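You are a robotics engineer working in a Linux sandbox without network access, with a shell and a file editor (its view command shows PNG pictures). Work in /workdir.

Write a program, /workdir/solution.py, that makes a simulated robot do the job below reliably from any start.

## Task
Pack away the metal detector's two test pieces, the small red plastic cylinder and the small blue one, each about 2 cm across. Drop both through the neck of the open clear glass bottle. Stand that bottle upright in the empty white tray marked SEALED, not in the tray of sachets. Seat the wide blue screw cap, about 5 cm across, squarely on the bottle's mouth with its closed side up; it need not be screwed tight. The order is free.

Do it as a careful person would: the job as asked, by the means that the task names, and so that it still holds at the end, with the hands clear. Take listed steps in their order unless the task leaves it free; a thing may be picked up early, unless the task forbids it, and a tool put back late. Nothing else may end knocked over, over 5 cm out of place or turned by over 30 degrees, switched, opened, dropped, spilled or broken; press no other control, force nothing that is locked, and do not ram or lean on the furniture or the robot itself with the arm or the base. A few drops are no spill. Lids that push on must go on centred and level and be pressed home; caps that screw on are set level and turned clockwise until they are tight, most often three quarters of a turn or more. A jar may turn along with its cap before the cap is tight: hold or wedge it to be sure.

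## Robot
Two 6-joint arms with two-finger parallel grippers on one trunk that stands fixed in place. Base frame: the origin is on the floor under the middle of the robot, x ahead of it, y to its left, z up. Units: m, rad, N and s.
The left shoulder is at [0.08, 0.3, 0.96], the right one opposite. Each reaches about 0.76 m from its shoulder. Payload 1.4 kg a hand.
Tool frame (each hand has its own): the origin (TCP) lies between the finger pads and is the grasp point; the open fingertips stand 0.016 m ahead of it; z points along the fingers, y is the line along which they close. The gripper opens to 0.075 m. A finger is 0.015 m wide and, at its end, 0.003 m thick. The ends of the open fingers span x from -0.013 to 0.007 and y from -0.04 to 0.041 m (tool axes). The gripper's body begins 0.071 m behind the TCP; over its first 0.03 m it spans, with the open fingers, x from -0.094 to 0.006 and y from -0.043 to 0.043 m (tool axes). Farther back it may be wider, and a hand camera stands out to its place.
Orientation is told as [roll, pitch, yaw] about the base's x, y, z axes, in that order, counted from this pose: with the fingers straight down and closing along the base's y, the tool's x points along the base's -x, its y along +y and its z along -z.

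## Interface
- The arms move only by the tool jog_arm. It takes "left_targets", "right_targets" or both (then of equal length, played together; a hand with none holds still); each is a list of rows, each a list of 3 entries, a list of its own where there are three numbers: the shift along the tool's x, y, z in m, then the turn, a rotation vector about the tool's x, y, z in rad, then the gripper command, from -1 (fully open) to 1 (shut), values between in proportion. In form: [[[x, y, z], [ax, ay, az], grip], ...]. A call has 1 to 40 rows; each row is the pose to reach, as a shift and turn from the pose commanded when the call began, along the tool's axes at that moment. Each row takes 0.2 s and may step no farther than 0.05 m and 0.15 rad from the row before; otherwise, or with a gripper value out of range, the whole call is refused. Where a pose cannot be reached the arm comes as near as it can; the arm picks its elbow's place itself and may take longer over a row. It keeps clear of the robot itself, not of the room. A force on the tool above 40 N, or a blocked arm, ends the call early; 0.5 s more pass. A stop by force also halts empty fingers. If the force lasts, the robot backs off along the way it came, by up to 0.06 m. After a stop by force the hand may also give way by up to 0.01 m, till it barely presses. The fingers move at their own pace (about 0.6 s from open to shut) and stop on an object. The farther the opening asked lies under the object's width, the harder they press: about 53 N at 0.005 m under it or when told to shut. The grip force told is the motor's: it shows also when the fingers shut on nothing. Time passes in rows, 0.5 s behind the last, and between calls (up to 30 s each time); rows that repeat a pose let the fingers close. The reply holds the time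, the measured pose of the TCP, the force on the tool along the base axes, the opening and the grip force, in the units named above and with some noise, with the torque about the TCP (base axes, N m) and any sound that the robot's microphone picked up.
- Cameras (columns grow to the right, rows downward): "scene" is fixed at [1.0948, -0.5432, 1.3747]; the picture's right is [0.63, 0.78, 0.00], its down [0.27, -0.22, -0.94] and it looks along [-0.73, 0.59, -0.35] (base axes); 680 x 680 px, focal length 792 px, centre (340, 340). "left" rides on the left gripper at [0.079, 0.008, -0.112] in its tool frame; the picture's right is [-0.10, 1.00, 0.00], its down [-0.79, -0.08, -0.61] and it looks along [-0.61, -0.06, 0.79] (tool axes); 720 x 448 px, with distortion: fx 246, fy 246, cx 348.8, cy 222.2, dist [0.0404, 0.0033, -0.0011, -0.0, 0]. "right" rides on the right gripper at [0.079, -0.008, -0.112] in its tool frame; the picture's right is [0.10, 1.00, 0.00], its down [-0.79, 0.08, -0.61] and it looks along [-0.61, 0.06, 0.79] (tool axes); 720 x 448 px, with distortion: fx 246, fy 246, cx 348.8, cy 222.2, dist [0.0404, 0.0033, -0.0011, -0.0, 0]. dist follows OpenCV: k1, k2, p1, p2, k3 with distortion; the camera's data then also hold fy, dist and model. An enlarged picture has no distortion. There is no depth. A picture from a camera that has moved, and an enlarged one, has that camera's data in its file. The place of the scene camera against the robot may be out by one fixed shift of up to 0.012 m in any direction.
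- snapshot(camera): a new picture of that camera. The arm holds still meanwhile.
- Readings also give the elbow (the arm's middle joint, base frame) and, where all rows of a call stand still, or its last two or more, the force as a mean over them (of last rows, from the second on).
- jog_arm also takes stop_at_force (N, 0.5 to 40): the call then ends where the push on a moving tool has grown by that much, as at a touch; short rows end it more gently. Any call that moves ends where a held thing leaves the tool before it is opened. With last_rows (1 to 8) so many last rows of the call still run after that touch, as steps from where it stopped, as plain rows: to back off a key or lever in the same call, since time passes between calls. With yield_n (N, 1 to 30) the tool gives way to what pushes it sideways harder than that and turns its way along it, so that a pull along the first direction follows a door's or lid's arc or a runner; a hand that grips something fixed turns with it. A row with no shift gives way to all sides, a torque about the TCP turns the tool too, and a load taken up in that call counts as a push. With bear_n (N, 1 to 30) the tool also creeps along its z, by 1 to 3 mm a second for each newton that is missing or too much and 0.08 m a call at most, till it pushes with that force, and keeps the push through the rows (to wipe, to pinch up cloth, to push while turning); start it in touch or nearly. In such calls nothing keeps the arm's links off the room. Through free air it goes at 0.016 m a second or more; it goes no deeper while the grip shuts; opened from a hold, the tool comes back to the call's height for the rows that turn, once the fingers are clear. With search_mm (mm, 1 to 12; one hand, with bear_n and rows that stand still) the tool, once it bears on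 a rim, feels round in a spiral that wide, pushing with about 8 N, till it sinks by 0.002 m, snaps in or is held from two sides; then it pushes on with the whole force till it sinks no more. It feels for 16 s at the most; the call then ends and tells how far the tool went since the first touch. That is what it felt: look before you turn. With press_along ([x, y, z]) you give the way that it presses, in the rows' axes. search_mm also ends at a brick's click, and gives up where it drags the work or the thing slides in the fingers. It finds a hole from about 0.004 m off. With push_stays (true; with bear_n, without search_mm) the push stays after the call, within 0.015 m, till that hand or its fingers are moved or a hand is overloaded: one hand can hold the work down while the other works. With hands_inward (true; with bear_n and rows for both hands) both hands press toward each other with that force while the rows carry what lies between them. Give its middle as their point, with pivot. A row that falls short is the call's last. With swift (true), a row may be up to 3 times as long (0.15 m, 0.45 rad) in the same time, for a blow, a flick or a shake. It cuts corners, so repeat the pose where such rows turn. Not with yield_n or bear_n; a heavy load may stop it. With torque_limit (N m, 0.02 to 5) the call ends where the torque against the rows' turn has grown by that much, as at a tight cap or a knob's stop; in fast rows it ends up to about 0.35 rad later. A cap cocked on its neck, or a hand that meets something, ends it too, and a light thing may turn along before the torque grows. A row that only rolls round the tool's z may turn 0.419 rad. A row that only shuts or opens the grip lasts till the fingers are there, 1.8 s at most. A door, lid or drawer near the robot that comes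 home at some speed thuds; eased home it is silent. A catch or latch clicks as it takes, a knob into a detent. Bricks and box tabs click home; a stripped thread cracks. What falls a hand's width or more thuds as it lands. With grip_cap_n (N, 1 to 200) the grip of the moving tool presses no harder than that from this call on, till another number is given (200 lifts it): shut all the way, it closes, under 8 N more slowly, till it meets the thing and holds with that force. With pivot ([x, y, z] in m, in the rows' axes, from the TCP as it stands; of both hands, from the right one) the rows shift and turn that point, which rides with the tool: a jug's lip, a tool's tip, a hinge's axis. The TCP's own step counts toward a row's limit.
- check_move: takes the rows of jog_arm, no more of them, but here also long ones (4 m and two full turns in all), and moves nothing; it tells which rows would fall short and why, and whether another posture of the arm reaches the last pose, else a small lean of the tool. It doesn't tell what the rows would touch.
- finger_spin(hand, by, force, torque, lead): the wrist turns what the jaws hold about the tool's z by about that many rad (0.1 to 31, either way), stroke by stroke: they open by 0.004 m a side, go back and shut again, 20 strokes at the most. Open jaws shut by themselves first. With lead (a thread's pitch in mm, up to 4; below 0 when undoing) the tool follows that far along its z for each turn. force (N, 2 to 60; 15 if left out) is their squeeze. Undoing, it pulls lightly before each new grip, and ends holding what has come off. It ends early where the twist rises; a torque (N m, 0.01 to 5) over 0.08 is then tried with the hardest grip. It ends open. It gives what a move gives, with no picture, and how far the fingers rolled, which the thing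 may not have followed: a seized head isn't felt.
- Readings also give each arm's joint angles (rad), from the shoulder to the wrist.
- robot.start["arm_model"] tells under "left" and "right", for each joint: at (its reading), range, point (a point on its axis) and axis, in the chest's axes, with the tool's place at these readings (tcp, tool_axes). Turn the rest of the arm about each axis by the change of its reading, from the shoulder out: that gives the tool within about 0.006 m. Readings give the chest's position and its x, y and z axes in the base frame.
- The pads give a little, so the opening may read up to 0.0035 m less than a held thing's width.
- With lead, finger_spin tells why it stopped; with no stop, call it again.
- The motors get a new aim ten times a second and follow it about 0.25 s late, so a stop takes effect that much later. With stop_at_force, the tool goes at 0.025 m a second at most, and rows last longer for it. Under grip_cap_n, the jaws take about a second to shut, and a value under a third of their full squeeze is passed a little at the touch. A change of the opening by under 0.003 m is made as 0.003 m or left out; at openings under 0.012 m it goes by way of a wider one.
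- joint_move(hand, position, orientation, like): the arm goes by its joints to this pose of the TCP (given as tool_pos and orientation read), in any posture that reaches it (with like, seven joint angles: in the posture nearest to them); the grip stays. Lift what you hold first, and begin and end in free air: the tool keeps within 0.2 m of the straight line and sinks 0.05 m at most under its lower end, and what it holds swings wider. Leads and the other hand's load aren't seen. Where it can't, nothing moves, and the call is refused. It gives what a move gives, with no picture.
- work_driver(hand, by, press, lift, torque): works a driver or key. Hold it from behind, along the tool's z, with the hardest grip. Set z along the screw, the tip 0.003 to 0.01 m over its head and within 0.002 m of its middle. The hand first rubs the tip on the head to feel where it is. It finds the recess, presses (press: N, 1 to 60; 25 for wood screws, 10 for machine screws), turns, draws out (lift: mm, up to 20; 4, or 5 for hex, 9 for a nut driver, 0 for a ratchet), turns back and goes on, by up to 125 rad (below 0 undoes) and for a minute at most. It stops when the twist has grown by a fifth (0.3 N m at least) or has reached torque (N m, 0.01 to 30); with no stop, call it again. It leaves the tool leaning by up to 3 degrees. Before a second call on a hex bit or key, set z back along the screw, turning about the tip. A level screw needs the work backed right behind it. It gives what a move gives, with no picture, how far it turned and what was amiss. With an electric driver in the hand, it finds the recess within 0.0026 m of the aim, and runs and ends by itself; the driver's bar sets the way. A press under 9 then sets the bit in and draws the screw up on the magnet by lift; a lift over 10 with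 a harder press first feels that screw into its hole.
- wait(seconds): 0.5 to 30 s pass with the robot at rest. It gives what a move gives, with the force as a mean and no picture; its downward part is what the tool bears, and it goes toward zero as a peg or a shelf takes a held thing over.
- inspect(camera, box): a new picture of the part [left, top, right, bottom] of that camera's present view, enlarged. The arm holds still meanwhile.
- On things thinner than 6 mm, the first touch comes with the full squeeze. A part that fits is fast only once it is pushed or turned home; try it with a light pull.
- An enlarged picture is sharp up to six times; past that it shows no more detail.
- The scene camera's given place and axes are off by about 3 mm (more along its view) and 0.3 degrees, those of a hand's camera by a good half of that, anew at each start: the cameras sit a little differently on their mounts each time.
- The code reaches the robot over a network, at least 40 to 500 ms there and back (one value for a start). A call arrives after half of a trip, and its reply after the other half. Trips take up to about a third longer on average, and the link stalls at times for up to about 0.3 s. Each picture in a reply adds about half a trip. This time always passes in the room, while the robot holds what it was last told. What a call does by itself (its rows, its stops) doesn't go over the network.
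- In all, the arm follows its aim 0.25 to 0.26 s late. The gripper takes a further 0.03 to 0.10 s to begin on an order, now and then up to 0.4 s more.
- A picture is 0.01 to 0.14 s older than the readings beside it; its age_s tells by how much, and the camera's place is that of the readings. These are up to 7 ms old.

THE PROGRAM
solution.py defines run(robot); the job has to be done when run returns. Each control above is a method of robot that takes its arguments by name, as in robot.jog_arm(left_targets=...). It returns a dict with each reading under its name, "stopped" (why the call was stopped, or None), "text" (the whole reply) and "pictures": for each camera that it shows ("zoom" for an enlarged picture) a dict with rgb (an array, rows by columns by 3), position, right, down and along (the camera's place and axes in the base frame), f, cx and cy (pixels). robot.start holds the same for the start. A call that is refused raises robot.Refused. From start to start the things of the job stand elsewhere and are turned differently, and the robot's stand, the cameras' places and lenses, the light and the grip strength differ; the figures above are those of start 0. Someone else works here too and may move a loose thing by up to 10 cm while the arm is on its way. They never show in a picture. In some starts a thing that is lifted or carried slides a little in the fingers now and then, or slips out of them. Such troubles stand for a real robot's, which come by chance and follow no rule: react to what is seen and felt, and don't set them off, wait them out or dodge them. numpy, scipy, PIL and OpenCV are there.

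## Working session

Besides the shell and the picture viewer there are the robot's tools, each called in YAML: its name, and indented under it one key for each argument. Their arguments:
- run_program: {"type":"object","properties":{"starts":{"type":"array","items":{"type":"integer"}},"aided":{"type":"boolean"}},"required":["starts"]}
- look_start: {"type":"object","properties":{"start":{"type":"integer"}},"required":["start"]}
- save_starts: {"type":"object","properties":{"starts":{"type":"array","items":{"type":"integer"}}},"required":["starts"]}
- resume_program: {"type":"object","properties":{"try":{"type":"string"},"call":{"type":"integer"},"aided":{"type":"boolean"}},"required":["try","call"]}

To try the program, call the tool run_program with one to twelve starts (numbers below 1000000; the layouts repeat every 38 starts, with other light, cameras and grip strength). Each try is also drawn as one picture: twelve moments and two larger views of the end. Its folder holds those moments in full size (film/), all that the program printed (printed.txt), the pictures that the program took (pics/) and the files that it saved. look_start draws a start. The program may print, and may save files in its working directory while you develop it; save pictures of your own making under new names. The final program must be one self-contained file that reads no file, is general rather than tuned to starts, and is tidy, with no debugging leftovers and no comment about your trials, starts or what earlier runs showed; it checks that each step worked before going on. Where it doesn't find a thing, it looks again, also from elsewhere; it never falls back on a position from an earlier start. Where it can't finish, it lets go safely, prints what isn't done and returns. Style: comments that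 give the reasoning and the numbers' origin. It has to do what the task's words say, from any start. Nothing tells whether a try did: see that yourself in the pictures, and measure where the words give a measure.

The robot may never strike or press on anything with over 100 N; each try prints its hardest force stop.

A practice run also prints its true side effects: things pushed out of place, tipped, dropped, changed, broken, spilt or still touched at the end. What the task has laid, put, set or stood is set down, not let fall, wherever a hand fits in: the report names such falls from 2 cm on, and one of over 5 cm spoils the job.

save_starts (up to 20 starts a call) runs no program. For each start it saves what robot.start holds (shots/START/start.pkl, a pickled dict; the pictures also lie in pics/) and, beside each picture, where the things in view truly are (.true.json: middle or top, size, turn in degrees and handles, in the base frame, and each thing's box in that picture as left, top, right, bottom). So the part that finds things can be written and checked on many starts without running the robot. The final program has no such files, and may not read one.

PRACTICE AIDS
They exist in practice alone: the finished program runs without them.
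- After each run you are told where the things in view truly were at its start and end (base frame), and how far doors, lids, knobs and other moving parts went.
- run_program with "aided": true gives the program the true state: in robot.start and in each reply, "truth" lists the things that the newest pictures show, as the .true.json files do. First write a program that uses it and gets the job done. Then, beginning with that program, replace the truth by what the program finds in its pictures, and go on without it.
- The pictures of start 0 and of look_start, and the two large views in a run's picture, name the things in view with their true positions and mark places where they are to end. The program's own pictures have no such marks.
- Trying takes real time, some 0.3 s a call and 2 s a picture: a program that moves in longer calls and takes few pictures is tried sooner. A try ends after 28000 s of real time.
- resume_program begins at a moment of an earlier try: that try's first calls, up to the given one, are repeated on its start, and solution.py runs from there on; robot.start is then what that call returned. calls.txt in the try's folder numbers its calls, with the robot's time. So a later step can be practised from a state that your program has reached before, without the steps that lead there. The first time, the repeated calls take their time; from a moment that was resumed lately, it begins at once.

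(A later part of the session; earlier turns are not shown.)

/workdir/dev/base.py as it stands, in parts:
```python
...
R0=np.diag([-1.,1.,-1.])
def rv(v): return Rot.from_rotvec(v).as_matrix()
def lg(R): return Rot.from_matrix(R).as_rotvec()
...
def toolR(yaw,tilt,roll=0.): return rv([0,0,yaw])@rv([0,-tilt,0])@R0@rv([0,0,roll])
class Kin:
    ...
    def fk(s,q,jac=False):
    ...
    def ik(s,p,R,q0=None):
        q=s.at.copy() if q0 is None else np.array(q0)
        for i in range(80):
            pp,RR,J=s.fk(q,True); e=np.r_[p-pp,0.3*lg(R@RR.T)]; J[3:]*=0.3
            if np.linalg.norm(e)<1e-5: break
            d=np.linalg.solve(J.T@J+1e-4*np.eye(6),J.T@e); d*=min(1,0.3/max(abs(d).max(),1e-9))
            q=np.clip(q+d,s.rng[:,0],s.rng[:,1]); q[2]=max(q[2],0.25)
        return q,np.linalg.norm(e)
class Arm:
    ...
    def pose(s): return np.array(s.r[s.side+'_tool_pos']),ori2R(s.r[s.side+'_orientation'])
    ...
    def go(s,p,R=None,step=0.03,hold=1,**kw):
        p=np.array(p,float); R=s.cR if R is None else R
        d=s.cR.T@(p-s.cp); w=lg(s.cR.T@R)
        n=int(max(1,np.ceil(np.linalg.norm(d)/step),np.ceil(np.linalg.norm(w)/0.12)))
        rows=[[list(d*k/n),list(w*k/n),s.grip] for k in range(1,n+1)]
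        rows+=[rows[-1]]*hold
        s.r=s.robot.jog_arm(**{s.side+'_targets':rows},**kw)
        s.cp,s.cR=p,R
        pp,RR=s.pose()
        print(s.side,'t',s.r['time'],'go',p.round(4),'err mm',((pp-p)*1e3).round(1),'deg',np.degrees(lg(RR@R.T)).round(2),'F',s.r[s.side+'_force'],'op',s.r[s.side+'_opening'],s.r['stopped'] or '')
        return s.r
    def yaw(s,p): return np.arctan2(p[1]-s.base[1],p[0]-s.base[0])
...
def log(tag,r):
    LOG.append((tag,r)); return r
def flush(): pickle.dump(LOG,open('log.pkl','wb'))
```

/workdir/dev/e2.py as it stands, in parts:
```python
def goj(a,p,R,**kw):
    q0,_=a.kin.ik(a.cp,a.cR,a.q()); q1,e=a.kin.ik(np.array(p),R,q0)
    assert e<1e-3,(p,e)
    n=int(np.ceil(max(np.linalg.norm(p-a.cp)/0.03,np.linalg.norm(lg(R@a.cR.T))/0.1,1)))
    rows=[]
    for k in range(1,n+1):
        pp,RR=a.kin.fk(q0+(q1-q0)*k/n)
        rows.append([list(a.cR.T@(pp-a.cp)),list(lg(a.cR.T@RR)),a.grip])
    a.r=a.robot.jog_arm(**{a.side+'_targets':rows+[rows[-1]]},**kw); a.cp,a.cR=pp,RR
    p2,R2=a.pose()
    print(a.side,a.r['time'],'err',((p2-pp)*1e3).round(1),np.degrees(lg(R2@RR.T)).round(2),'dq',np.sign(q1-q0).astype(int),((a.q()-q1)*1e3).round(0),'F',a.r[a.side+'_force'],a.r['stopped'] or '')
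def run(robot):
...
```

run_program:
  starts: [19,13,15]
  aided: true

```text
start 19: the program ran to its end; ended at 111 s after 90 calls; force stops 0; side effects: lab bottle/cap lies loose on lab bottle, it isn't pressed or screwed on; picture: runs/003_start19/film.png
truly, at the start (base frame, m): test piece middle [0.738, 0.077, 0.891], turned -84.0 degrees; lab bottle middle [0.749, 0.187, 0.948], turned 153.0 degrees; test piece middle [0.587, 0.214, 0.891], turned -48.0 degrees; tray middle [0.674, -0.087, 0.9], turned -114.0 degrees; cap middle [0.63, 0.267, 0.893], turned 90.0 degrees; powder sachet middle [0.629, 0.396, 0.888], turned 89.0 degrees; powder sachet middle [0.627, 0.467, 0.888], turned 88.0 degrees; powder sachet middle [0.627, 0.467, 0.896], turned 87.0 degrees; desiccant canister middle [0.679, -0.381, 0.894], turned 80.0 degrees; desiccant canister middle [0.678, -0.422, 0.894], turned -72.0 degrees; desiccant dish middle [0.7, -0.4, 0.891], turned 90.0 degrees; powder sachet middle [0.627, 0.534, 0.888], turned 93.0 degrees; powder sachet middle [0.627, 0.534, 0.896], turned 90.0 degrees; powder sachet middle [0.714, 0.396, 0.896], turned 92.0 degrees; desiccant canister middle [0.721, -0.381, 0.894], turned 66.0 degrees; tray middle [0.67, 0.5, 0.895], turned -90.0 degrees
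truly, at the end (base frame, m): test piece middle [0.738, 0.077, 0.891], turned -84.0 degrees; lab bottle middle [0.749, 0.187, 0.948], turned 153.0 degrees; test piece middle [0.587, 0.214, 0.891], turned -48.0 degrees; tray middle [0.674, -0.087, 0.9], turned -114.0 degrees; cap middle [0.63, 0.267, 0.893], turned 90.0 degrees; powder sachet middle [0.629, 0.396, 0.888], turned 89.0 degrees; powder sachet middle [0.627, 0.467, 0.896], turned 87.0 degrees; powder sachet middle [0.627, 0.467, 0.888], turned 88.0 degrees; desiccant canister middle [0.679, -0.381, 0.894], turned 80.0 degrees; powder sachet middle [0.627, 0.534, 0.896], turned 90.0 degrees; desiccant canister middle [0.678, -0.422, 0.894], turned -72.0 degrees; powder sachet middle [0.627, 0.534, 0.888], turned 93.0 degrees; desiccant dish middle [0.7, -0.4, 0.891], turned 90.0 degrees; tray middle [0.67, 0.5, 0.895], turned -90.0 degrees; bottle cap middle [0.68, -0.58, 0.973], turned 46.0 degrees; powder sachet middle [0.714, 0.396, 0.896], turned 92.0 degrees
1, -1.2, -3.2] 
right 70.5 err [-1.3  0.2  3.4] [ 0.2  -0.47  0.28] dq [ 1  1  1 -1  1  1] [ 1. -9. -0.  2. -2. -1.] F [2.4, 0.2, 3.6] 
right 72.4 err [-0.2 -1.8  1.1] [ 0.27  0.16 -0.62] dq [ 1  1  1 -1 -1 -1] [-2. -2. -1.  4.  4.  9.] F [0.0, -0.6, 0.9] 
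right 74.6 err [-1.4 -0.2  4.5] [ 0.11 -0.56  0.55] dq [-1  1 -1  1  1  1] [ -1. -16.  13.  -9.  -9.  -7.] F [-7.2, -1.6, -4.6] 
right 76.9 err [ 4.5 -1.4 -0.6] [-0.07 -0.07 -0.43] dq [ 1 -1  1  1 -1 -1] [-6. 13. -8. -6.  3.  1.] F [3.3, 0.9, 3.2] 
right 78.7 err [-0.2 -3.2  3.8] [ 0.03 -0.56 -0.5 ] dq [ 1  1 -1  1 -1 -1] [ -4. -13.   7.  -2.   5.   1.] F [0.1, -1.0, -0.6] 
right 80.6 err [-0.3  3.4  1.8] [ 0.29 -0.73  0.73] dq [-1  1 -1  1  1  1] [  8. -17.  24. -21.  -5.  -4.] F [-3.1, -0.1, -3.3] 
right 82.1 err [ 1.5  0.9 -2. ] [-0.25  0.34  0.12] dq [ 1 -1  1 -1  1  1] [ 4. 11. -3.  0.  3. -0.] F [3.7, 0.9, 4.6] 
right 84.0 err [-0.1 -2.1  0.3] [ 0.09 -0.21 -0.97] dq [ 1  1  1 -1 -1 -1] [-2. -8. 10. -8.  9. 11.] F [0.7, 0.3, 1.8] 
right 86.1 err [ 0.9  2.5 -3.4] [-0.16  0.07  0.63] dq [-1 -1 -1  1  1  1] [  6.   4.  10. -12.  -2.  -5.] F [-0.6, 1.1, -3.4] 
right 87.8 err [-0.5 -0.3  1. ] [-0.22 -0.32 -0.4 ] dq [-1  1 -1  1 -1 -1] [ 2. -6.  6. -5. 10.  6.] F [-3.7, 0.3, -2.7] 
right 90.5 err [-4.1 -2.4  2.1] [0.12 0.08 0.21] dq [ 1  1 -1 -1  1  1] [ -0. -16.  14.   3.  -4.  -0.] F [-2.1, -0.8, -1.1] 
right 92.8 err [3.1 1.  1.1] [ 0.13 -0.14  0.02] dq [-1 -1  1  1 -1 -1] [  1.  11. -13.  -2.   0.   1.] F [3.9, 1.9, 4.3] 
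right 94.5 err [-3.4  0.1 -0.2] [-0.3   0.43  0.07] dq [-1  1 -1 -1 -1 -1] [ 4. -5.  5.  9.  5.  1.] F [-2.1, -1.2, -1.0] 
right 96.4 err [ 4.   0.4 -1.5] [ 0.07 -0.22  0.23] dq [ 1 -1  1  1  1  1] [ -3.   8.   3. -14.  -6.  -5.] F [2.8, 1.4, 1.9] 
right 98.8 err [-4.1 -0.1  1.3] [-0.01  0.21 -0.48] dq [-1  1 -1 -1 -1 -1] [  3. -14.  14.   3.  10.   6.] F [-7.1, -0.6, -3.9] 
right 101.2 err [2.1 1.8 2.1] [ 0.04 -0.41  0.33] dq [ 1 -1  1  1  1  1] [ 4.  6. -9. -4.  0. -2.] F [3.1, -0.2, 2.2] 
right 103.0 err [ 2.6 -0.4  5. ] [-0.13 -0.59 -0.6 ] dq [ 1  1  1 -1 -1 -1] [  1.   1. -18.   9.  10.   7.] F [0.0, -0.4, 2.0] 
right 104.8 err [ 2.   2.4 -7.6] [-0.27  0.57  0.84] dq [-1 -1 -1  1  1  1] [  4.   9.  20. -19.  -6.  -9.] F [1.0, 1.6, 0.1] 
right 107.4 err [ 2.  -1.  -3.2] [-0.17  0.28  0.24] dq [ 1  1 -1  1  1  1] [-5.  8. -6.  1. -6. -5.] F [5.7, 1.3, 4.0] 
right 110.6 err [4.5 0.8 2. ] [-0.26 -0.36 -0.19] dq [-1 -1  1  1 -1 -1] [ 11.  12. -14.  -4.  10.   9.] F [3.9, -0.7, 4.7]

start 13: the program ran to its end; ended at 113 s after 90 calls; force stops 0; side effects: lab bottle/cap lies loose on lab bottle, it isn't pressed or screwed on; picture: runs/003_start13/film.png
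truly, at the start (base frame, m): test piece middle [0.658, 0.072, 0.891], turned -85.0 degrees; lab bottle middle [0.72, 0.099, 0.948], turned 180.0 degrees; test piece middle [0.591, 0.134, 0.891], turned 117.0 degrees; tray middle [0.653, -0.178, 0.9], turned 73.0 degrees; cap middle [0.63, 0.206, 0.893], turned 90.0 degrees; powder sachet middle [0.627, 0.417, 0.896], turned 87.0 degrees; powder sachet middle [0.627, 0.484, 0.888], turned 93.0 degrees; powder sachet middle [0.627, 0.484, 0.896], turned 90.0 degrees; tray middle [0.67, 0.45, 0.895], turned -90.0 degrees; desiccant canister middle [0.679, -0.431, 0.894], turned 80.0 degrees; desiccant canister middle [0.678, -0.472, 0.894], turned -72.0 degrees; powder sachet middle [0.715, 0.415, 0.896], turned 90.0 degrees; desiccant dish middle [0.7, -0.45, 0.891], turned 90.0 degrees; powder sachet middle [0.626, 0.553, 0.888], turned 91.0 degrees; desiccant canister middle [0.721, -0.431, 0.894], turned 66.0 degrees; powder sachet middle [0.714, 0.484, 0.888], turned 89.0 degrees
truly, at the end (base frame, m): test piece middle [0.658, 0.072, 0.891], turned -85.0 degrees; lab bottle middle [0.72, 0.099, 0.948], turned 180.0 degrees; test piece middle [0.591, 0.134, 0.891], turned 117.0 degrees; tray middle [0.653, -0.178, 0.9], turned 73.0 degrees; cap middle [0.63, 0.206, 0.893], turned 90.0 degrees; powder sachet middle [0.629, 0.346, 0.888], turned 89.0 degrees; powder sachet middle [0.627, 0.417, 0.896], turned 87.0 degrees; powder sachet middle [0.627, 0.417, 0.888], turned 88.0 degrees; powder sachet middle [0.627, 0.484, 0.896], turned 90.0 degrees; powder sachet middle [0.627, 0.484, 0.888], turned 93.0 degrees; desiccant canister middle [0.679, -0.431, 0.894], turned 80.0 degrees; tray middle [0.67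, 0.45, 0.895], turned -90.0 degrees; powder sachet middle [0.626, 0.553, 0.888], turned 91.0 degrees; desiccant canister middle [0.678, -0.472, 0.894], turned -72.0 degrees; desiccant dish middle [0.7, -0.45, 0.891], turned 90.0 degrees; powder sachet middle [0.714, 0.346, 0.896], turned 92.0 degrees
truly, parts that move: tag printer print key slides from 0 (shut) to 3 (open) mm: -0 at the start, -0 to -0 on the way, -0 at the end
2.2 err [-1.3 -2.2  2.7] [ 0.12 -0.14  0.28] dq [ 1  1  1 -1  1  1] [ -9.  -7.  -2.   6. -10.  -9.] F [1.0, -1.8, 2.5] 
right 74.1 err [-1.6 -2.2  4.7] [ 0.41 -0.15 -0.56] dq [ 1  1  1 -1 -1 -1] [ -1. -11.  -3.   8.   5.   9.] F [-0.5, -1.6, 1.9] 
right 76.4 err [-1.9  0.5  4.6] [ 0.21 -0.96  0.58] dq [-1  1 -1  1  1  1] [  0. -26.  35. -26.  -7.  -7.] F [-7.1, -2.3, -4.9] 
right 78.7 err [ 2.5 -0.9 -5.3] [-0.04  0.12 -0.7 ] dq [ 1 -1  1  1 -1 -1] [ -3.   2.  20. -21.   6.   8.] F [-0.2, 0.1, -1.1] 
right 80.7 err [ 0.6 -2.1  1.9] [ 0.09 -0.66 -0.79] dq [ 1  1 -1  1 -1 -1] [ -2. -13.  19. -17.  10.   7.] F [-3.8, -1.6, -3.2] 
right 82.6 err [-3.   0.9 -2. ] [-0.03  0.53  0.51] dq [-1 -1  1 -1  1  1] [ 1. -3.  7.  4. -8. -5.] F [1.3, 1.2, -1.4] 
right 84.6 err [ 1.8 -2.5  2.7] [ 0.29 -0.17 -0.47] dq [ 1  1  1 -1 -1 -1] [-10.  -5.  -3.   1.  -3.   2.] F [-0.8, -0.8, 1.8] 
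right 86.7 err [ 0.4  1.  -5.9] [0.01 0.54 0.55] dq [-1 -1 -1  1  1  1] [ -2.   2.  21. -15. -10.  -6.] F [0.7, 0.7, 0.3] 
right 88.5 err [-0.7  0.9  1.5] [-0.17 -0.43 -0.09] dq [-1  1 -1  1 -1 -1] [ 3. -9.  9. -8.  5.  3.] F [-6.1, 0.2, -6.5] 
right 91.2 err [-4.  -2.7  1.8] [-0.01  0.34  0.39] dq [ 1  1 -1 -1  1  1] [ -3. -13.   6.  11. -10.  -3.] F [-4.8, -5.0, -3.4] 
right 93.5 err [1.1 3.6 0.6] [ 0.07 -0.52 -0.36] dq [-1 -1  1  1 -1 -1] [ 14.   1.   4. -13.  14.  14.] F [1.7, 0.7, 1.7] 
right 95.3 err [-3.9 -1.1  0.6] [-0.14 -0.06 -0.27] dq [-1  1 -1 -1 -1 -1] [  2. -17.  19.  -3.   5.   5.] F [-0.6, -0.5, 1.0] 
right 97.2 err [ 0.9 -2.8 -1. ] [0.08 0.03 0.19] dq [ 1 -1  1  1  1  1] [-13.  -1.   7.  -6. -12. -12.] F [2.0, 1.0, 1.8] 
right 99.6 err [-0.8  0.8  3.9] [ 0.07 -0.01 -0.25] dq [-1  1 -1 -1 -1 -1] [  2.   1. -17.  14.   5.   5.] F [-4.0, -1.1, -2.1] 
right 102.1 err [3.9 2.2 0.6] [ 0.18 -0.13  0.34] dq [ 1 -1  1  1  1  1] [ -0.  13. -10.  -6.  -7.  -3.] F [3.6, -0.1, 2.9] 
right 104.0 err [-0.3 -0.9  4.7] [ 0.15 -0.41 -0.26] dq [ 1  1  1 -1 -1 -1] [-2. -9. -3.  5.  0.  4.] F [2.3, 0.7, 2.2] 
right 105.9 err [ 2.4  1.6 -5.2] [-0.12  0.68  0.76] dq [-1 -1 -1  1  1  1] [ -0.  15.   5.  -8. -10. -10.] F [0.8, 0.4, -3.6] 
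right 108.4 err [ 1.6 -2.4  0.6] [-0.03 -0.28  0.4 ] dq [ 1  1 -1  1  1  1] [ -7. -10.  21. -18.  -8. -12.] F [3.4, 0.5, 2.2] 
right 110.5 err [-0.1  3.6 -4.4] [ 0.07  0.66 -0.13] dq [-1 -1  1 -1 -1 -1] [8. 8. 1. 2. 8. 8.] F [-0.3, -0.1, -0.8] 
right 113.2 err [2.9 0.1 0.7] [-0.14 -0.21 -0.12] dq [-1 -1  1  1 -1 -1] [ 3.  6. -4. -7.  4.  3.] F [-0.5, -0.1, -1.5]

start 15: the program ran to its end; ended at 125 s after 90 calls; force stops 0; side effects: lab bottle/cap lies loose on lab bottle, it isn't pressed or screwed on; picture: runs/003_start15/film.png
truly, at the start (base frame, m): test piece middle [0.638, -0.097, 0.891], turned 14.0 degrees; lab bottle middle [0.717, -0.071, 0.948], turned -74.0 degrees; test piece middle [0.603, 0.04, 0.891], turned -1.0 degrees; tray middle [0.639, -0.288, 0.9], turned -44.0 degrees; cap middle [0.589, 0.1, 0.893], turned 90.0 degrees; powder sachet middle [0.627, 0.434, 0.896], turned 90.0 degrees; tray middle [0.67, 0.4, 0.895], turned -90.0 degrees; powder sachet middle [0.626, 0.503, 0.888], turned 91.0 degrees; desiccant canister middle [0.679, -0.481, 0.894], turned 80.0 degrees; powder sachet middle [0.714, 0.434, 0.896], turned 89.0 degrees; desiccant canister middle [0.678, -0.522, 0.894], turned -72.0 degrees; desiccant dish middle [0.7, -0.5, 0.891], turned 90.0 degrees; desiccant canister middle [0.721, -0.481, 0.894], turned 66.0 degrees; powder sachet middle [0.711, 0.504, 0.888], turned 88.0 degrees; powder sachet middle [0.711, 0.504, 0.896], turned 88.0 degrees; desiccant canister middle [0.721, -0.521, 0.894], turned -154.0 degrees
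truly, at the end (base frame, m): test piece middle [0.638, -0.097, 0.891], turned 14.0 degrees; lab bottle middle [0.717, -0.071, 0.948], turned -74.0 degrees; test piece middle [0.603, 0.04, 0.891], turned -1.0 degrees; tray middle [0.639, -0.288, 0.9], turned -44.0 degrees; cap middle [0.589, 0.1, 0.893], turned 90.0 degrees; powder sachet middle [0.627, 0.367, 0.896], turned 87.0 degrees; powder sachet middle [0.627, 0.434, 0.896], turned 90.0 degrees; powder sachet middle [0.629, 0.296, 0.888], turned 89.0 degrees; powder sachet middle [0.627, 0.434, 0.888], turned 93.0 degrees; powder sachet middle [0.626, 0.503, 0.888], turned 91.0 degrees; tray middle [0.67, 0.4, 0.895], turned -90.0 degrees; desiccant canister middle [0.679, -0.481, 0.894], turned 80.0 degrees; desiccant canister middle [0.678, -0.522, 0.894], turned -72.0 degrees; powder sachet middle [0.715, 0.365, 0.896], turned 90.0 degrees; powder sachet middle [0.714, 0.296, 0.896], turned 92.0 degrees; powder sachet middle [0.715, 0.365, 0.888], turned 89.0 degrees
truly, parts that move: tag printer print key slides from 0 (shut) to 3 (open) mm: -0 at the start, -0 to -0 on the way, -0 at the end
t 79.5 err [-1.1 -1.3  5.3] [ 0.19 -0.42  0.22] dq [ 1  1  1 -1  1  1] [ -5.  -7. -11.   9.  -7.  -5.] F [1.1, -1.3, 2.0] 
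right 81.7 err [-0.8 -3.   5.9] [ 0.41 -0.34 -0.77] dq [ 1  1  1 -1 -1 -1] [ -3. -11.  -6.   9.   7.   9.] F [-2.0, -0.6, -0.7] 
right 84.3 err [-0.1 -1.   5. ] [ 0.04 -0.62  0.46] dq [-1  1 -1  1  1  1] [-4. -8.  1. -3. -9. -8.] F [-1.0, 0.1, 0.3] 
right 86.9 err [ 5.1 -2.2 -1.9] [-0.   -0.29 -0.54] dq [ 1 -1  1  1 -1 -1] [ -7.  10.   1. -15.   0.  -1.] F [3.4, 0.2, 2.8] 
right 89.2 err [ 0.9 -2.9  1.7] [ 0.14 -0.2  -0.76] dq [ 1  1 -1  1 -1 -1] [-5. -5.  2. -3.  3.  6.] F [-3.5, -2.0, -2.2] 
right 91.4 err [-0.5  0.8  2.1] [ 0.24 -0.52  0.68] dq [-1  1 -1  1  1  1] [  0. -12.  13. -12.  -8. -12.] F [-9.8, -1.2, -8.7] 
right 93.2 err [1.1 2.3 1. ] [0.06 0.26 0.34] dq [ 1 -1  1 -1  1  1] [  3.  11. -16.   8.  -2.   0.] F [2.7, 1.0, 2.7] 
right 95.3 err [-1.4 -2.4  4.8] [ 0.29 -0.41 -0.74] dq [ 1  1  1 -1 -1 -1] [ -0. -19.   3.   5.   9.   9.] F [0.6, -1.3, 0.8] 
right 97.7 err [ 1.1  2.4 -5.3] [-0.12  0.38  0.92] dq [-1 -1 -1  1  1  1] [  3.   6.  13. -13.  -7. -10.] F [-0.1, 0.9, -2.7] 
right 99.6 err [-2.1  1.4  3.7] [-0.08 -0.2  -0.42] dq [-1  1 -1  1 -1 -1] [ 6. -8. -5.  8.  9. 10.] F [-2.7, 0.8, -1.7] 
right 102.6 err [-1.4 -2.3 -0.3] [-0.48  0.42  0.36] dq [ 1  1 -1 -1  1  1] [-4. -2. -4. 14. -6. -8.] F [-3.5, -2.9, -2.7] 
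right 105.2 err [3.9 1.3 0.4] [-0.12 -0.34 -0.19] dq [-1 -1  1  1 -1 -1] [ 3. 11. -8. -8.  7.  2.] F [1.9, 1.8, 2.6] 
right 107.1 err [-3.6 -1.1 -0.1] [-0.1   0.31 -0.19] dq [-1  1 -1 -1 -1 -1] [ 0. -9. 11.  5.  2.  3.] F [-3.7, -1.2, -1.3] 
right 109.3 err [ 2.8 -0.7  3.4] [ 0.24 -0.47  0.19] dq [ 1 -1  1  1  1  1] [ -7.   8. -16.   3.  -7.  -6.] F [3.4, 0.4, 1.8] 
right 111.8 err [-5.7 -1.9  0.3] [-0.04  0.38 -0.26] dq [-1  1 -1 -1 -1 -1] [ -1. -22.  27.   2.   2.   3.] F [-9.4, -1.7, -5.8] 
right 114.6 err [ 3.4  0.8 -0.6] [ 0.24 -0.34  0.45] dq [ 1 -1  1  1  1  1] [ -4.   6.   3. -13.  -9.  -6.] F [0.9, -0.7, -1.9] 
right 116.5 err [ 1.5 -1.9  4.9] [ 0.03 -0.48 -0.53] dq [ 1  1  1 -1 -1 -1] [ -4.  -6. -11.   7.   5.   4.] F [-0.1, -0.9, 2.6] 
right 118.7 err [ 0.3  1.1 -4.5] [0.05 0.44 0.55] dq [-1 -1 -1  1  1  1] [ 0.  2. 13. -8. -7. -6.] F [0.6, 0.3, -2.7] 
right 121.2 err [ 0.9 -1.2  0.4] [0.07 0.03 0.34] dq [ 1  1 -1  1  1  1] [ -5.   9. -18.   9.  -8.  -6.] F [2.0, -0.6, 1.5] 
right 124.8 err [ 5.  -3.2  1.9] [-0.25 -0.3  -0.07] dq [-1 -1  1  1 -1 -1] [ -6.  17. -19.  -6.   0.  -8.] F [3.5, 0.9, 5.2]
```

```bash
cd /workdir; ls runs; cat runs/*start19/printed.txt | cut -c1-190 | head -32
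```

```text
002_start0
003_start13
003_start15
003_start19
left t 2.0 go [0.3  0.3  1.03] err mm [-0.7  2.4 -5.7] deg [ 0.17  0.69 -0.06] F [-1.0, -0.2, -3.2] op 0.0749 
right t 3.9 go [ 0.3  -0.3   1.03] err mm [ 1.9  0.1 -1.3] deg [0.22 0.8  0.24] F [0.2, -1.4, -2.5] op 0.0749 
left 5.3 err [ 0.2  2.6 -1.5] [ 0.15  0.06 -0.03] dq [ 1 -1 -1  1  1 -1] [-10.  -1.   7.  -5.  -0.  -8.] F [-1.4, 0.3, -3.4] 
left 8.5 err [-2.6  5.8  0.6] [0.13 0.81 0.34] dq [ 1  1 -1 -1 -1 -1] [-9. -8. -1. 23. -4. -0.] F [-7.0, 2.7, -3.1] 
left 10.5 err [ 3.5 -1.4 -0.1] [-0.16  0.07  0.03] dq [ 1 -1  1  1 -1 -1] [ -2.  14. -15.   1.  -3.   2.] F [3.9, -1.2, 2.0] 
left 12.6 err [ 2.3 -2.2 -0.2] [-0.17  0.05 -0.78] dq [-1 -1  1  1  1  1] [-0. 10. -9. -1. -9. -8.] F [1.8, -2.1, 1.3] 
left 14.0 err [-1.2  1.8  3.9] [-0.06 -0.3  -0.48] dq [ 1  1  1 -1  1  1] [ -6. -10.  -4.  10.  -6. -13.] F [-0.4, -0.1, 1.4] 
left 15.4 err [ 3.2  1.8 -3.4] [-0.02  0.54  0.31] dq [-1 -1 -1  1 -1 -1] [-11.  12.   1.  -4.  -4.  -1.] F [-0.7, -0.8, -3.7] 
left 17.2 err [-3.6 -1.1 -2.6] [ 0.1   0.47 -0.63] dq [-1  1 -1 -1  1  1] [  0. -10.  15.   4.  -8.  -5.] F [-4.0, 0.1, -2.6] 
left 19.0 err [ 2.7  1.8 -0.5] [0.   0.   0.57] dq [ 1 -1  1  1 -1 -1] [-6.  7. -4. -3.  3.  2.] F [1.2, 0.0, 0.2] 
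left 20.8 err [ 1.4  0.2 -1.2] [0.37 0.56 0.18] dq [-1 -1  1 -1 -1 -1] [  2.  11. -13.  13.   6.  -1.] F [1.6, -1.8, 2.3] 
left 22.6 err [ 0.8  1.4 -1.2] [-0.08 -0.27 -0.11] dq [ 1  1 -1  1  1  1] [ -7.  -6.  11. -11.  -7.  -8.] F [-2.3, 2.4, -3.0] 
left 25.0 err [-1.9  3.1  0.6] [0.28 0.48 0.61] dq [ 1  1 -1 -1 -1 -1] [-2. -6. -3. 16.  9.  3.] F [-4.8, 3.0, -2.9] 
left 26.9 err [ 3.9 -0.1 -0.2] [-0.05  0.15 -0.4 ] dq [ 1 -1  1  1  1  1] [ -7.  14. -15.   2. -11.  -7.] F [4.0, -1.8, 4.0] 
left 28.5 err [ 4.  -1.1  1.2] [-0.16 -0.37  0.25] dq [-1 -1  1  1 -1 -1] [ -0.  10. -11.  -6.   1.   4.] F [2.1, -2.0, 2.3] 
left 29.9 err [-0.5  1.2  4.3] [ 0.07 -0.36 -0.34] dq [ 1  1  1 -1  1  1] [ -4. -10.  -4.   7.  -5. -10.] F [1.7, 1.1, 3.3] 
left 31.3 err [ 5.7  0.3 -4.5] [0.21 0.24 0.11] dq [-1 -1 -1  1 -1 -1] [ -6.  17.   1. -15.  -0.  -5.] F [-0.6, -0.9, -2.4] 
left 33.9 err [-4.3  1.7  0.1] [0.07 0.31 0.09] dq [-1  1 -1 -1 -1 -1] [ -2. -20.  28.  -2.   2.  -1.] F [-6.6, -0.1, -3.6] 
left 37.0 err [ 1.8  2.5 -0.7] [ 0.28  0.36 -0.33] dq [ 1 -1  1 -1  1  1] [-15.   5.  -5.   7. -17. -12.] F [1.0, -0.5, 0.3] 
left 38.4 err [1.5 0.6 0.8] [-0.05 -0.16  0.29] dq [-1  1 -1  1 -1 -1] [-2.  3. -4. -1.  1.  2.] F [-0.9, -1.8, -1.8] 
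left 39.8 err [-0.8  1.9  2.3] [-0.02 -0.09 -0.31] dq [ 1  1  1 -1  1  1] [-7. -8.  0.  5. -9. -8.] F [0.3, 0.7, 2.2] 
left 41.2 err [ 0.  -0.2 -5.2] [0.03 0.11 0.17] dq [-1 -1 -1  1 -1 -1] [  1.  -6.  25. -18.   3.   4.] F [0.4, -1.5, -3.0] 
left 42.6 err [-0.4  0.9 -2.2] [0.25 0.53 0.32] dq [-1 -1  1 -1 -1 -1] [-0.  2.  1.  5.  5.  0.] F [3.3, -0.8, 2.1] 
left 45.3 err [-0.9  0.3  7.3] [-0.07 -0.76 -0.25] dq [ 1  1 -1  1  1  1] [  0.  -2. -20.   8.  -2.  -6.] F [3.8, -2.5, 4.2] 
left 47.4 err [ 0.  -2.  -3.9] [0.04 0.6  0.14] dq [-1 -1  1 -1 -1 -1] [ 4.  5. -0.  2.  5.  5.] F [4.1, -1.1, 0.9] 
left 49.8 err [ 1.5 -2.8  0.2] [-0.48 -0.51 -0.03] dq [ 1 -1  1  1  1  1] [  3.  -2.   4. -13.  -2.   6.] F [4.1, 0.7, 2.7] 
left 51.4 err [ 0.6  2.8 -0.6] [0.07 0.08 0.41] dq [ 1  1  1 -1 -1 -1] [-7. -4.  5.  2.  1. -0.] F [0.0, 0.8, 0.8] 
left 53.0 err [ 1.  -1.2 -4.6] [ 0.2   0.36 -0.67] dq [-1 -1 -1  1  1  1] [  1.   5.  11. -10.  -6.  -8.] F [-0.8, -0.5, -3.2] 
left 54.5 err [-0.2 -2.9 -0.9] [ 0.1   0.47 -0.5 ] dq [-1 -1  1 -1  1  1] [ 8.  9. -5.  5. -1. -0.] F [3.1, -1.9, 2.2] 
left 56.6 err [ 1.4  1.1 -1.8] [ 0.14 -0.21  0.01] dq [-1  1 -1  1 -1 -1] [ -4.  -3.  12. -13.  -0.  -4.] F [0.6, 0.1, -0.3] 
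right 58.0 err [ 1.  -0.5 -1. ] [0.1  0.57 0.05] dq [-1 -1 -1  1 -1  1] [-2. 11. -7.  6. -4. -3.] F [0.3, -0.2, -1.2] 
right 59.5 err [-3.1 -1.2  0.7] [ 0.08  0.33 -0.02] dq [ 1  1 -1 -1  1  1] [-3. -6. -1. 12. -4.  1.] F [-1.7, -1.9, -2.4] 
```

```bash
cd /workdir; cat > dev/sfm.py <<'E'
import sys; exec(open('/workdir/dev/base.py').read())
from scipy.sparse import lil_matrix
def camR(p): return Rot.from_matrix(np.column_stack([p['right'],p['down'],p['along']])).as_matrix()
def K(p): return np.array([[p['f'],0,p['cx']],[0,p.get('fy',p['f']),p['cy']],[0,0,1.]])
def norm(p,uv): return cv2.undistortPoints(np.array(uv,float).reshape(-1,1,2)+OFF,K(p),np.array(p.get('dist',np.zeros(5)),float)).reshape(-1,2)
OFF=0.5
def manhattan(p,R=None):
    g=cv2.cvtColor(p['rgb'],cv2.COLOR_RGB2GRAY)
    s=cv2.createLineSegmentDetector(cv2.LSD_REFINE_STD).detect(g)[0].reshape(-1,4)
    ln=np.hypot(s[:,0]-s[:,2],s[:,1]-s[:,3]); s=s[ln>18]; ln=ln[ln>18]
    a=np.c_[norm(p,s[:,:2]),np.ones(len(s))]; b=np.c_[norm(p,s[:,2:]),np.ones(len(s))]
    m=(a+b)/2; keep=~((np.abs(m[:,0])<0.9)&(m[:,1]>-0.2))
    a,b,ln=a[keep],b[keep],ln[keep]
    n=np.cross(a,b); n/=np.linalg.norm(n,axis=1)[:,None]
    R=camR(p) if R is None else R
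    for sig in (0.08,0.06,0.04,0.03,0.02,0.015,0.01,0.008,0.006,0.006,0.006):
        nw=n@R.T; k=np.abs(nw).argmin(1); e=nw[np.arange(len(k)),k]
        J=np.cross(nw,np.eye(3)[k]); w=ln**1.5/(1+(e/sig)**2)**2
        d=np.linalg.solve((J*w[:,None]).T@J+1e-3*np.eye(3),-(J*w[:,None]).T@e); R=rv(d)@R
    return R,[(int(((k==i)&(abs(e)<0.012)).sum())) for i in range(3)]
def blob(p,X,kind):
    im=p['rgb'].astype(float); r,g,b=im[...,0],im[...,1],im[...,2]
    m=((b>1.6*r+10)&(b>1.3*g)) if kind!='red' else ((r>1.6*g+10)&(r>1.6*b))
    n,lab,st,ce=cv2.connectedComponentsWithStats(m.astype(np.uint8))
    c=camR(p).T@(X-p['position'])
    if c[2]<0.05: return None
    uv=c[:2]/c[2]*p['f']+[p['cx'],p['cy']]; sz=(0.042 if kind=='cap' else 0.025)*p['f']/c[2]
    best=None
    for i in range(1,n):
        if 0.55*sz*sz<st[i,4]<1.6*sz*sz and np.linalg.norm(ce[i]-uv)<35:
            h=cv2.convexHull(np.argwhere(lab==i)[:,::-1].astype(np.float32)); M=cv2.moments(h)
            return np.array([M['m10'],M['m01']])/M['m00']
def sfm(run):
    L=pickle.load(open(run+'/log.pkl','rb')); st=L[0][1]
    V=[(c,p,r) for t,r in L[1:] if t=='snap' for c,p in r['pictures'].items() if c!='scene']
    sift=cv2.SIFT_create(1500); F=[]
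    Rm=[]
    for c,p,r in V:
        g=cv2.cvtColor(p['rgb'],cv2.COLOR_RGB2GRAY); mask=np.full(g.shape,255,np.uint8); mask[170:,130:570]=0
        kp,de=sift.detectAndCompute(g,mask); F.append((norm(p,np.array([k.pt for k in kp])-0.25),de)); Rm.append(manhattan(p))
    par={}
    def find(x):
        while par.setdefault(x,x)!=x: x=par[x]
        return x
    bf=cv2.BFMatcher()
    for i in range(len(V)):
        for j in range(i):
            m=[a for a,b in bf.knnMatch(F[i][1],F[j][1],k=2) if a.distance<0.7*b.distance]
            if len(m)<15: continue
            A=F[i][0][[x.queryIdx for x in m]];B=F[j][0][[x.trainIdx for x in m]]
            E,ok=cv2.findEssentialMat(A,B,np.eye(3),cv2.RANSAC,0.999,0.003)
            if ok is None or ok.sum()<12: continue
            for x,o in zip(m,ok.ravel()):
                if o: par[find((i,x.queryIdx))]=find((j,x.trainIdx))
    tr={}
    for x in list(par): tr.setdefault(find(x),[]).append(x)
    tr=[t for t in tr.values() if len(t)>=4 and len({a for a,b in t})==len(t)]
    C=np.array([p['position'] for c,p,r in V]); Rs=np.array([m[0] for m in Rm])
    X=[];obs=[]
    for t in tr:
        A=np.zeros((3,3));b=np.zeros(3)
        for i,k in t:
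            d=Rs[i]@np.r_[F[i][0][k],1]; d/=np.linalg.norm(d); P=np.eye(3)-np.outer(d,d); A+=P;b+=P@C[i]
        x=np.linalg.solve(A+1e-5*np.eye(3),b+1e-5*(C[i]+3*d))
        if all((Rs[i].T@(x-C[i]))[2]>0.08 for i,k in t):
            obs+=[(i,len(X),*F[i][0][k]) for i,k in t]; X.append(x)
    nfree=len(X)
    for i,(c,p,r) in enumerate(V):
        pcs=[t for t in r['truth'] if t['name'] in('test piece','cap')]
        for t in pcs:
            p2=dict(p); p2['right'],p2['down'],p2['along']=Rs[i].T
            for kind in (['cap'] if t['name']=='cap' else ['red','blue']):
                uv=blob(p2,np.array(t['centre']),kind)
                if uv is not None: obs.append((i,len(X),*norm(p,uv)[0])); X.append(np.array(t['centre']))
    obs=np.array(obs); ci=obs[:,0].astype(int); pi=obs[:,1].astype(int); X=np.array(X); N=len(V); C0=C.copy()
    def sk(v): z=np.zeros(len(v)); return np.stack([z,-v[:,2],v[:,1],v[:,2],z,-v[:,0],-v[:,1],v[:,0],z],1).reshape(-1,3,3)
    for it in range(40):
        d=X[pi]-C[ci]; c=np.einsum('nji,nj->ni',Rs[ci],d); e=(c[:,:2]/c[:,2:]-obs[:,2:])*246
        Jp=np.zeros((len(c),2,3)); Jp[:,0,0]=Jp[:,1,1]=1/c[:,2]; Jp[:,:,2]=-c[:,:2]/c[:,2:]**2; Jp*=246
        JX=Jp@Rs[ci].transpose(0,2,1); JC=np.concatenate([-JX,JX@sk(d)],2)
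        s=max(0.6,6*0.8**it); w=1/(1+(e**2).sum(1)/s**2)*(c[:,2]>0.03); JX[pi>=nfree]=0
        U=np.zeros((N,6,6)); np.add.at(U,ci,JC.transpose(0,2,1)@JC*w[:,None,None]); gc=np.zeros((N,6)); np.add.at(gc,ci,np.einsum('nij,ni->nj',JC,e)*w[:,None])
        U[:,:3,:3]+=np.eye(3)*1e3; gc[:,:3]+=1e3*(C-C0)
        Vv=np.zeros((len(X),3,3)); np.add.at(Vv,pi,JX.transpose(0,2,1)@JX*w[:,None,None]); Vv+=np.eye(3)*3; gx=np.zeros((len(X),3)); np.add.at(gx,pi,np.einsum('nij,ni->nj',JX,e)*w[:,None])
        W=np.zeros((len(X),N,6,3)); W[pi,ci]=JC.transpose(0,2,1)@JX*w[:,None,None]; W=W.reshape(len(X),N*6,3); Vi=np.linalg.inv(Vv); WV=W@Vi
        S=-np.einsum('pak,pbk->ab',WV,W,optimize=True)
        for i in range(N): S[6*i:6*i+6,6*i:6*i+6]+=U[i]+np.eye(6)
        dc=np.linalg.solve(S,-(gc.ravel()-np.einsum('pak,pk->a',WV,gx))); dx=-np.einsum('pij,pj->pi',Vi,gx+np.einsum('pak,a->pk',W,dc))
        dc=dc.reshape(N,6); C=C+dc[:,:3]; Rs=Rot.from_rotvec(dc[:,3:]).as_matrix()@Rs; X=X+dx
    print(run,'pts',nfree,'obs',len(obs),'med',np.median(np.linalg.norm(e,axis=1)),'lm',(pi>=nfree).sum(),np.median(np.linalg.norm(e[pi>=nfree],axis=1)))
    out=[]
    for i,(c,p,r) in enumerate(V):
        out.append(dict(side=c,C=C[i],R=Rs[i],C0=C0[i],R0=camR(p),Rm=Rm[i][0],nm=Rm[i][1],read={k:v for k,v in r['read'].items() if k not in('pictures','truth')},n=(ci==i).sum()))
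    pickle.dump((dict(arm_model=st['arm_model'],**{'chest position':st['chest position']}),out),open(run+'/sfm.pkl','wb'))
    return out
if __name__=='__main__':
    for run in sys.argv[1:]:
        out=sfm(run)
        if run==sys.argv[1]:
          for o in out: print(o['side'][0],o['n'],((o['C']-o['C0'])*1e3).round(1),np.degrees(lg(o['R']@o['R0'].T)).round(2),'manh-sfm',np.degrees(lg(o['Rm']@o['R'].T)).round(2),o['nm'])
E
time python3 dev/sfm.py runs/003_start19 runs/003_start13 runs/003_start15
```

```text
runs/003_start19 pts 265 obs 1344 med 0.21554425831452045 lm 58 0.3539830292505565
l 44 [-2.5  0.5 -0.2] [-2.88 -0.06 -0.8 ] manh-sfm [-0.05  0.06  0.08] [14, 35, 26]
l 37 [-3.7 -2.5 -2.7] [-2.91  0.23 -0.5 ] manh-sfm [0.09 0.3  0.21] [16, 23, 23]
l 21 [-0.8 -2.6 -3.2] [-3.52 -0.65  0.51] manh-sfm [-0.05  0.16  0.32] [14, 61, 38]
l 47 [-1.7 -3.  -0.9] [-3.1  -1.02 -1.38] manh-sfm [-0.01  0.13  0.48] [13, 39, 45]
l 26 [-4.9 -1.8  0.1] [-2.82 -0.27 -1.15] manh-sfm [-0.06  0.33  0.04] [19, 35, 27]
l 26 [-4.7 -1.3 -0.9] [-2.76  0.17 -0.6 ] manh-sfm [ 0.04  0.29 -0.03] [17, 38, 17]
l 60 [-1.6 -1.7 -1.9] [-3.34 -0.34 -0.37] manh-sfm [-0.14  0.01  0.31] [16, 43, 27]
l 35 [-2.4 -1.8 -1.4] [-3.41 -0.23 -0.07] manh-sfm [-0.08  0.07  0.23] [14, 54, 24]
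l 38 [-0.7 -1.9 -0.3] [-3.08 -0.89 -0.77] manh-sfm [-0.16  0.09  0.09] [9, 57, 27]
l 37 [-3.6 -2.4 -1.6] [-3.15  0.17 -0.87] manh-sfm [-0.14  0.03  0.03] [7, 53, 22]
l 63 [-1.4 -2.1 -1.5] [-3.38 -0.57 -0.41] manh-sfm [-0.09  0.06  0.18] [16, 60, 22]
l 65 [-1.7 -3.3 -1.1] [-3.04 -0.84 -0.81] manh-sfm [-0.04  0.21  0.2 ] [12, 55, 13]
l 36 [-1.6 -1.   1.7] [-3.23 -0.41 -0.95] manh-sfm [-0.09  0.01  0.15] [16, 39, 27]
l 36 [-1.3 -1.5 -0.1] [-3.   -0.54 -0.81] manh-sfm [-0.04 -0.1   0.2 ] [18, 41, 19]
l 2 [-1.4  1.3 -0.1] [-4.09  1.15  0.63] manh-sfm [ 0.81 -0.32  0.12] [10, 26, 16]
l 30 [-0.6 -3.4 -1.9] [-3.39 -0.63 -0.12] manh-sfm [-0.04  0.06  0.35] [12, 58, 37]
r 17 [ 6.7 -0.9 -0.7] [-2.72 -0.56  2.53] manh-sfm [0.05 0.05 0.53] [15, 33, 19]
r 52 [ 3.2 -1.3  0.7] [-3.25 -0.05  2.06] manh-sfm [ 0.04 -0.17  0.7 ] [12, 25, 27]
r 59 [ 0.8 -3.4  0.8] [-2.8   0.66  2.67] manh-sfm [ 0.14 -0.17  0.63] [19, 44, 30]
r 67 [ 2.3 -4.2  0.4] [-3.28  0.38  1.99] manh-sfm [ 0.07 -0.17  0.52] [20, 31, 18]
r 43 [ 4.6 -3.5 -0.8] [-4.05 -0.37  0.96] manh-sfm [-0.23 -0.07  0.35] [23, 29, 21]
r 34 [ 2.1 -3.6 -0.8] [-3.46  1.17  1.74] manh-sfm [-0.06 -0.23  0.52] [6, 31, 32]
r 75 [ 2.3 -3.5 -0.4] [-2.93  0.42  2.04] manh-sfm [ 0.1  -0.14  0.67] [26, 34, 10]
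r 40 [ 5.4 -1.7 -1. ] [-3.06 -0.37  1.93] manh-sfm [-0.03 -0.17  0.62] [11, 26, 13]
r 59 [ 2.1 -2.4 -0.2] [-2.28  0.64  2.98] manh-sfm [ 0.3  -0.24  0.66] [24, 25, 10]
r 32 [ 7.6 -1.8 -1.2] [-3.16 -1.    1.97] manh-sfm [ 0.03 -0.06  0.61] [9, 29, 21]
r 12 [ 0.6 -4.   1. ] [-2.34  1.22  2.56] manh-sfm [-0.05 -0.32  0.4 ] [8, 33, 30]
r 57 [ 5.2 -4.  -0.3] [-4.08  0.16  1.62] manh-sfm [ 0.1  -0.19  0.56] [26, 33, 23]
r 60 [ 2.1 -2.2  0.5] [-2.57  0.51  2.82] manh-sfm [-0.01 -0.13  0.41] [18, 32, 12]
r 49 [ 2.7 -2.2 -1.3] [-3.59  0.16  1.39] manh-sfm [0.04 0.04 0.37] [28, 26, 32]
r 38 [ 7.5 -4.7 -3.1] [-2.66 -0.13  2.34] manh-sfm [-0.12 -0.15  0.54] [10, 25, 20]
r 47 [ 2.8 -5.3 -2.1] [-3.62  0.78  1.87] manh-sfm [-0.14 -0.11  0.18] [14, 22, 33]
runs/003_start13 pts 258 obs 1363 med 0.21161730308743876 lm 66 0.2516527183179517
runs/003_start15 pts 362 obs 1924 med 0.2363565325639679 lm 63 0.3379495121732821
real	0m21.205s
user	0m25.577s
sys	0m0.870s
```

```bash
cd /workdir; cat > dev/fitk.py <<'E'
import sys; exec(open('/workdir/dev/base.py').read())
np.set_printoptions(suppress=True,linewidth=160)
for run in sys.argv[1:]:
    st,out=pickle.load(open(run+'/sfm.pkl','rb'))
    for side in('left','right'):
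        k=Kin(st,side); O=[o for o in out if o['side']==side and o['n']>=20]
        A=[];b=[];DQ=[];TAU=[]
        for o in O:
            q=np.array(o['read'][side+'_joint angles'])[k.idx]; p,R,J=k.fk(q,True)
            pr=np.array(o['read'][side+'_tool_pos'])
            dR=o['R']@o['R0'].T; pt=o['C']+dR@(pr-o['C0'])
            e=np.r_[pt-pr,lg(dR)]; A.append(J);b.append(e)
            qq,_=k.ik(p+e[:3],dR@R,q); DQ.append(qq-q)
            TAU.append(J.T@np.r_[o['read'][side+'_force'],o['read'][side+'_torque']])
            o['et']=np.r_[R.T@e[:3],R.T@e[3:]]
        b=np.array(b); S=np.r_[[1e3]*3,[57.3]*3]
        print(run,side,'tcp err mean',(b.mean(0)*S).round(1),'sd',(b.std(0)*S).round(2))
        et=np.array([o['et'] for o in O]); print('    tool frame',(et.mean(0)*S).round(1),(et.std(0)*S).round(2))
        W=np.r_[[1e3]*3,[200]*3]
        AA=np.vstack([np.c_[a,np.eye(6)[:,:3]]*W[:,None] for a in A]); x=np.linalg.lstsq(AA,(b*W).ravel(),rcond=None)[0]
        res=((b*W).ravel()-AA@x).reshape(-1,6)/W
        print('    dq deg',np.degrees(x[:6]).round(2),'shift',(x[6:]*1e3).round(1),'res',(res.std(0)*S).round(2))
        DQ=np.array(DQ);TAU=np.array(TAU)
        print('    per pose dq sd',np.degrees(DQ.std(0)).round(2),'corr with tau',[round(np.corrcoef(DQ[:,i],TAU[:,i])[0,1],2).item() for i in range(6)])
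E
python3 dev/fitk.py runs/003_start19 runs/003_start13 runs/003_start15
```

```text
runs/003_start19 left tcp err mean [-2.7 -3.6  2.6 -3.1 -0.4 -0.6] sd [1.77 1.28 1.46 0.23 0.38 0.45]
    tool frame [-1.4 -4.5 -2.7  2.3 -1.3 -1.9] [1.23 1.12 1.47 0.23 0.21 0.21]
    dq deg [-0.33 -0.34  0.29 -1.32 -2.55  1.73] shift [-3.4  3.  -1.6] res [0.97 0.98 1.04 0.11 0.14 0.16]
    per pose dq sd [0.14 0.66 1.38 0.8  0.21 0.1 ] corr with tau [-0.1, 0.24, 0.11, -0.03, 0.51, 0.07]
runs/003_start19 right tcp err mean [ 1.6 -0.4 -4.2 -3.2  0.2  2. ] sd [1.87 1.12 1.25 0.51 0.54 0.53]
    tool frame [ 2.1 -1.2  3.9  0.8  1.3 -3.6] [0.79 1.71 1.52 0.17 0.12 0.22]
    dq deg [-0.24  0.17 -0.4   1.57  0.62 -3.73] shift [ 3.3  7.1 -2. ] res [1.01 1.14 1.05 0.15 0.11 0.17]
    per pose dq sd [0.28 0.78 1.58 0.97 0.26 0.27] corr with tau [0.24, -0.07, -0.1, 0.02, 0.24, 0.15]
runs/003_start13 left tcp err mean [  5.9  -0.4 -11.1   2.5   2.9   1.2] sd [1.25 3.19 2.01 0.56 0.45 0.26]
    tool frame [ 5.4  1.4 11.2 -1.9  3.5  0.4] [2.61 3.08 1.34 0.43 0.41 0.54]
    dq deg [ 1.18 -0.04 -0.98  4.56  2.82  0.33] shift [17.7 -2.7 -5.6] res [0.9  0.93 1.29 0.15 0.2  0.13]
    per pose dq sd [0.47 1.94 4.43 3.   0.3  0.36] corr with tau [0.76, 0.41, -0.5, 0.44, -0.7, 0.69]
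runs/003_start13 right tcp err mean [ -1.1  -4.1 -12.2   2.1   4.2  -0.7] sd [3.3  2.94 2.42 0.72 0.34 0.63]
    tool frame [10.8 -3.1  6.8 -2.1  3.1  3. ] [2.64 2.45 2.76 0.34 0.52 0.52]
    dq deg [-1.28  0.51  0.56  2.13 -2.98  2.11] shift [ 6.3 -1.7  0.2] res [2.07 2.11 0.92 0.2  0.26 0.21]
    per pose dq sd [0.32 0.77 1.26 0.76 0.24 0.3 ] corr with tau [0.39, 0.46, -0.59, 0.49, -0.72, 0.35]
runs/003_start15 left tcp err mean [-1.1 -2.5  9.8 -1.3 -2.5  0.9] sd [1.34 0.82 1.63 0.25 0.29 0.15]
    tool frame [-7.7 -2.8 -6.1 -0.5 -2.8 -0.9] [1.26 0.84 1.74 0.29 0.23 0.31]
    dq deg [ 0.1   0.41  0.5  -3.65  0.56  1.  ] shift [-11.7   0.8   6.2] res [0.98 1.07 1.29 0.15 0.19 0.14]
    per pose dq sd [0.28 0.31 1.22 0.87 0.33 0.1 ] corr with tau [-0.35, -0.4, 0.59, -0.58, 0.49, -0.52]
runs/003_start15 right tcp err mean [-0.7  4.3  1.4 -2.4 -1.7  0.7] sd [0.65 0.84 0.72 0.18 0.45 0.49]
    tool frame [-1.7  4.2 -0.5  1.7 -0.6 -2.5] [0.57 0.93 1.15 0.29 0.2  0.09]
    dq deg [ 0.39 -0.06  0.85 -1.41  1.99 -2.16] shift [-4.9  7.4  3.4] res [0.47 0.82 0.63 0.2  0.12 0.19]
    per pose dq sd [0.3  0.43 0.64 0.37 0.37 0.38] corr with tau [-0.15, -0.11, 0.23, -0.32, 0.49, -0.18]
```

```bash
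cd /workdir; python3 - <<'E'
s=open('dev/e2.py').read()
g=s[:s.index('def run')].replace("    print(a.side","    if 0: print(a.side")
b=open('dev/base.py').read().replace("        print(s.side,'t'","        if 0: print(s.side,'t'")
open('dev/base.py','w').write(b+g+'''
def goq(a,qs,**kw):
    rows=[]
    for q in qs:
        pp,RR=a.kin.fk(q); rows.append([list(a.cR.T@(pp-a.cp)),list(lg(a.cR.T@RR)),a.grip])
    a.r=a.robot.jog_arm(**{a.side+'_targets':rows},**kw); a.cp,a.cR=pp,RR
def camR(p): return Rot.from_matrix(np.column_stack([p['right'],p['down'],p['along']])).as_matrix()
def proj(p,X):
    c=camR(p).T@(np.array(X)-p['position']); return c[:2]/c[2]*p['f']+[p['cx'],p['cy']],c[2]
''')
E
cat > dev/e3.py <<'E'
def run(robot):
    log('start',robot.start)
    T={}
    for t in robot.start['truth']: T.setdefault(t['name'],np.array(t['centre']))
    sc=robot.start['pictures']['scene']
    for X,h in ((T['lab bottle'],0.085),(T['lab bottle']+[0,0,0.055],0.04),(T['cap'],0.04)):
        uv,z=proj(sc,X); w=h*sc['f']/z; log('zoom',robot.inspect(camera='scene',box=[uv[0]-w,uv[1]-w,uv[0]+w,uv[1]+w]))
    a=Arm(robot,'left')
    a.go([0.30,0.3,1.03],toolR(0,0.3))
    goj(a,np.array([0.33,0.3,1.09]),toolR(0,0.6))
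    p=np.array([0.60,0.15,1.08]); R=toolR(a.yaw(p),0.9); goj(a,p,R)
    q0,_=a.kin.ik(p,R,a.q())
    for d in list(range(0,40,4))+list(range(40,-40,-4))+list(range(-40,21,4)):
        q=q0+d*1e-3*np.array([1,-1,1,-1,1,1]); goq(a,[q]); log('fr',(d,q,q0,a.q(),a.pose(),a.r['left_force'],a.r['time']))
    for i in range(3):
        a.r=robot.wait(seconds=2); log('fr',(d,q,q0,a.q(),a.pose(),a.r['left_force'],a.r['time']))
    B=T['lab bottle']; yaw=a.yaw(B); u=np.array([np.cos(yaw),np.sin(yaw),0])
    for back,z,t in ((0.0,1.07,45),(0.04,1.05,45),(0.06,1.0,50),(0.12,0.97,45)):
        p=np.r_[B[:2],z]-u*back; goj(a,p,toolR(yaw,np.radians(t)))
        r=robot.snapshot(camera='left'); r['read']=a.r; log('snap',r)
        uv,z=proj(r['pictures']['left'],B+[0,0,0.055]); log('zoom',robot.inspect(camera='left',box=[uv[0]-80,uv[1]-50,uv[0]+80,uv[1]+50]))
    uv,z=proj(r['pictures']['left'],B); log('zoom',robot.inspect(camera='left',box=[uv[0]-50,uv[1]-85,uv[0]+50,uv[1]+85]))
    flush()
E
cat dev/base.py dev/e3.py > solution.py
```

```text
(no output)
```

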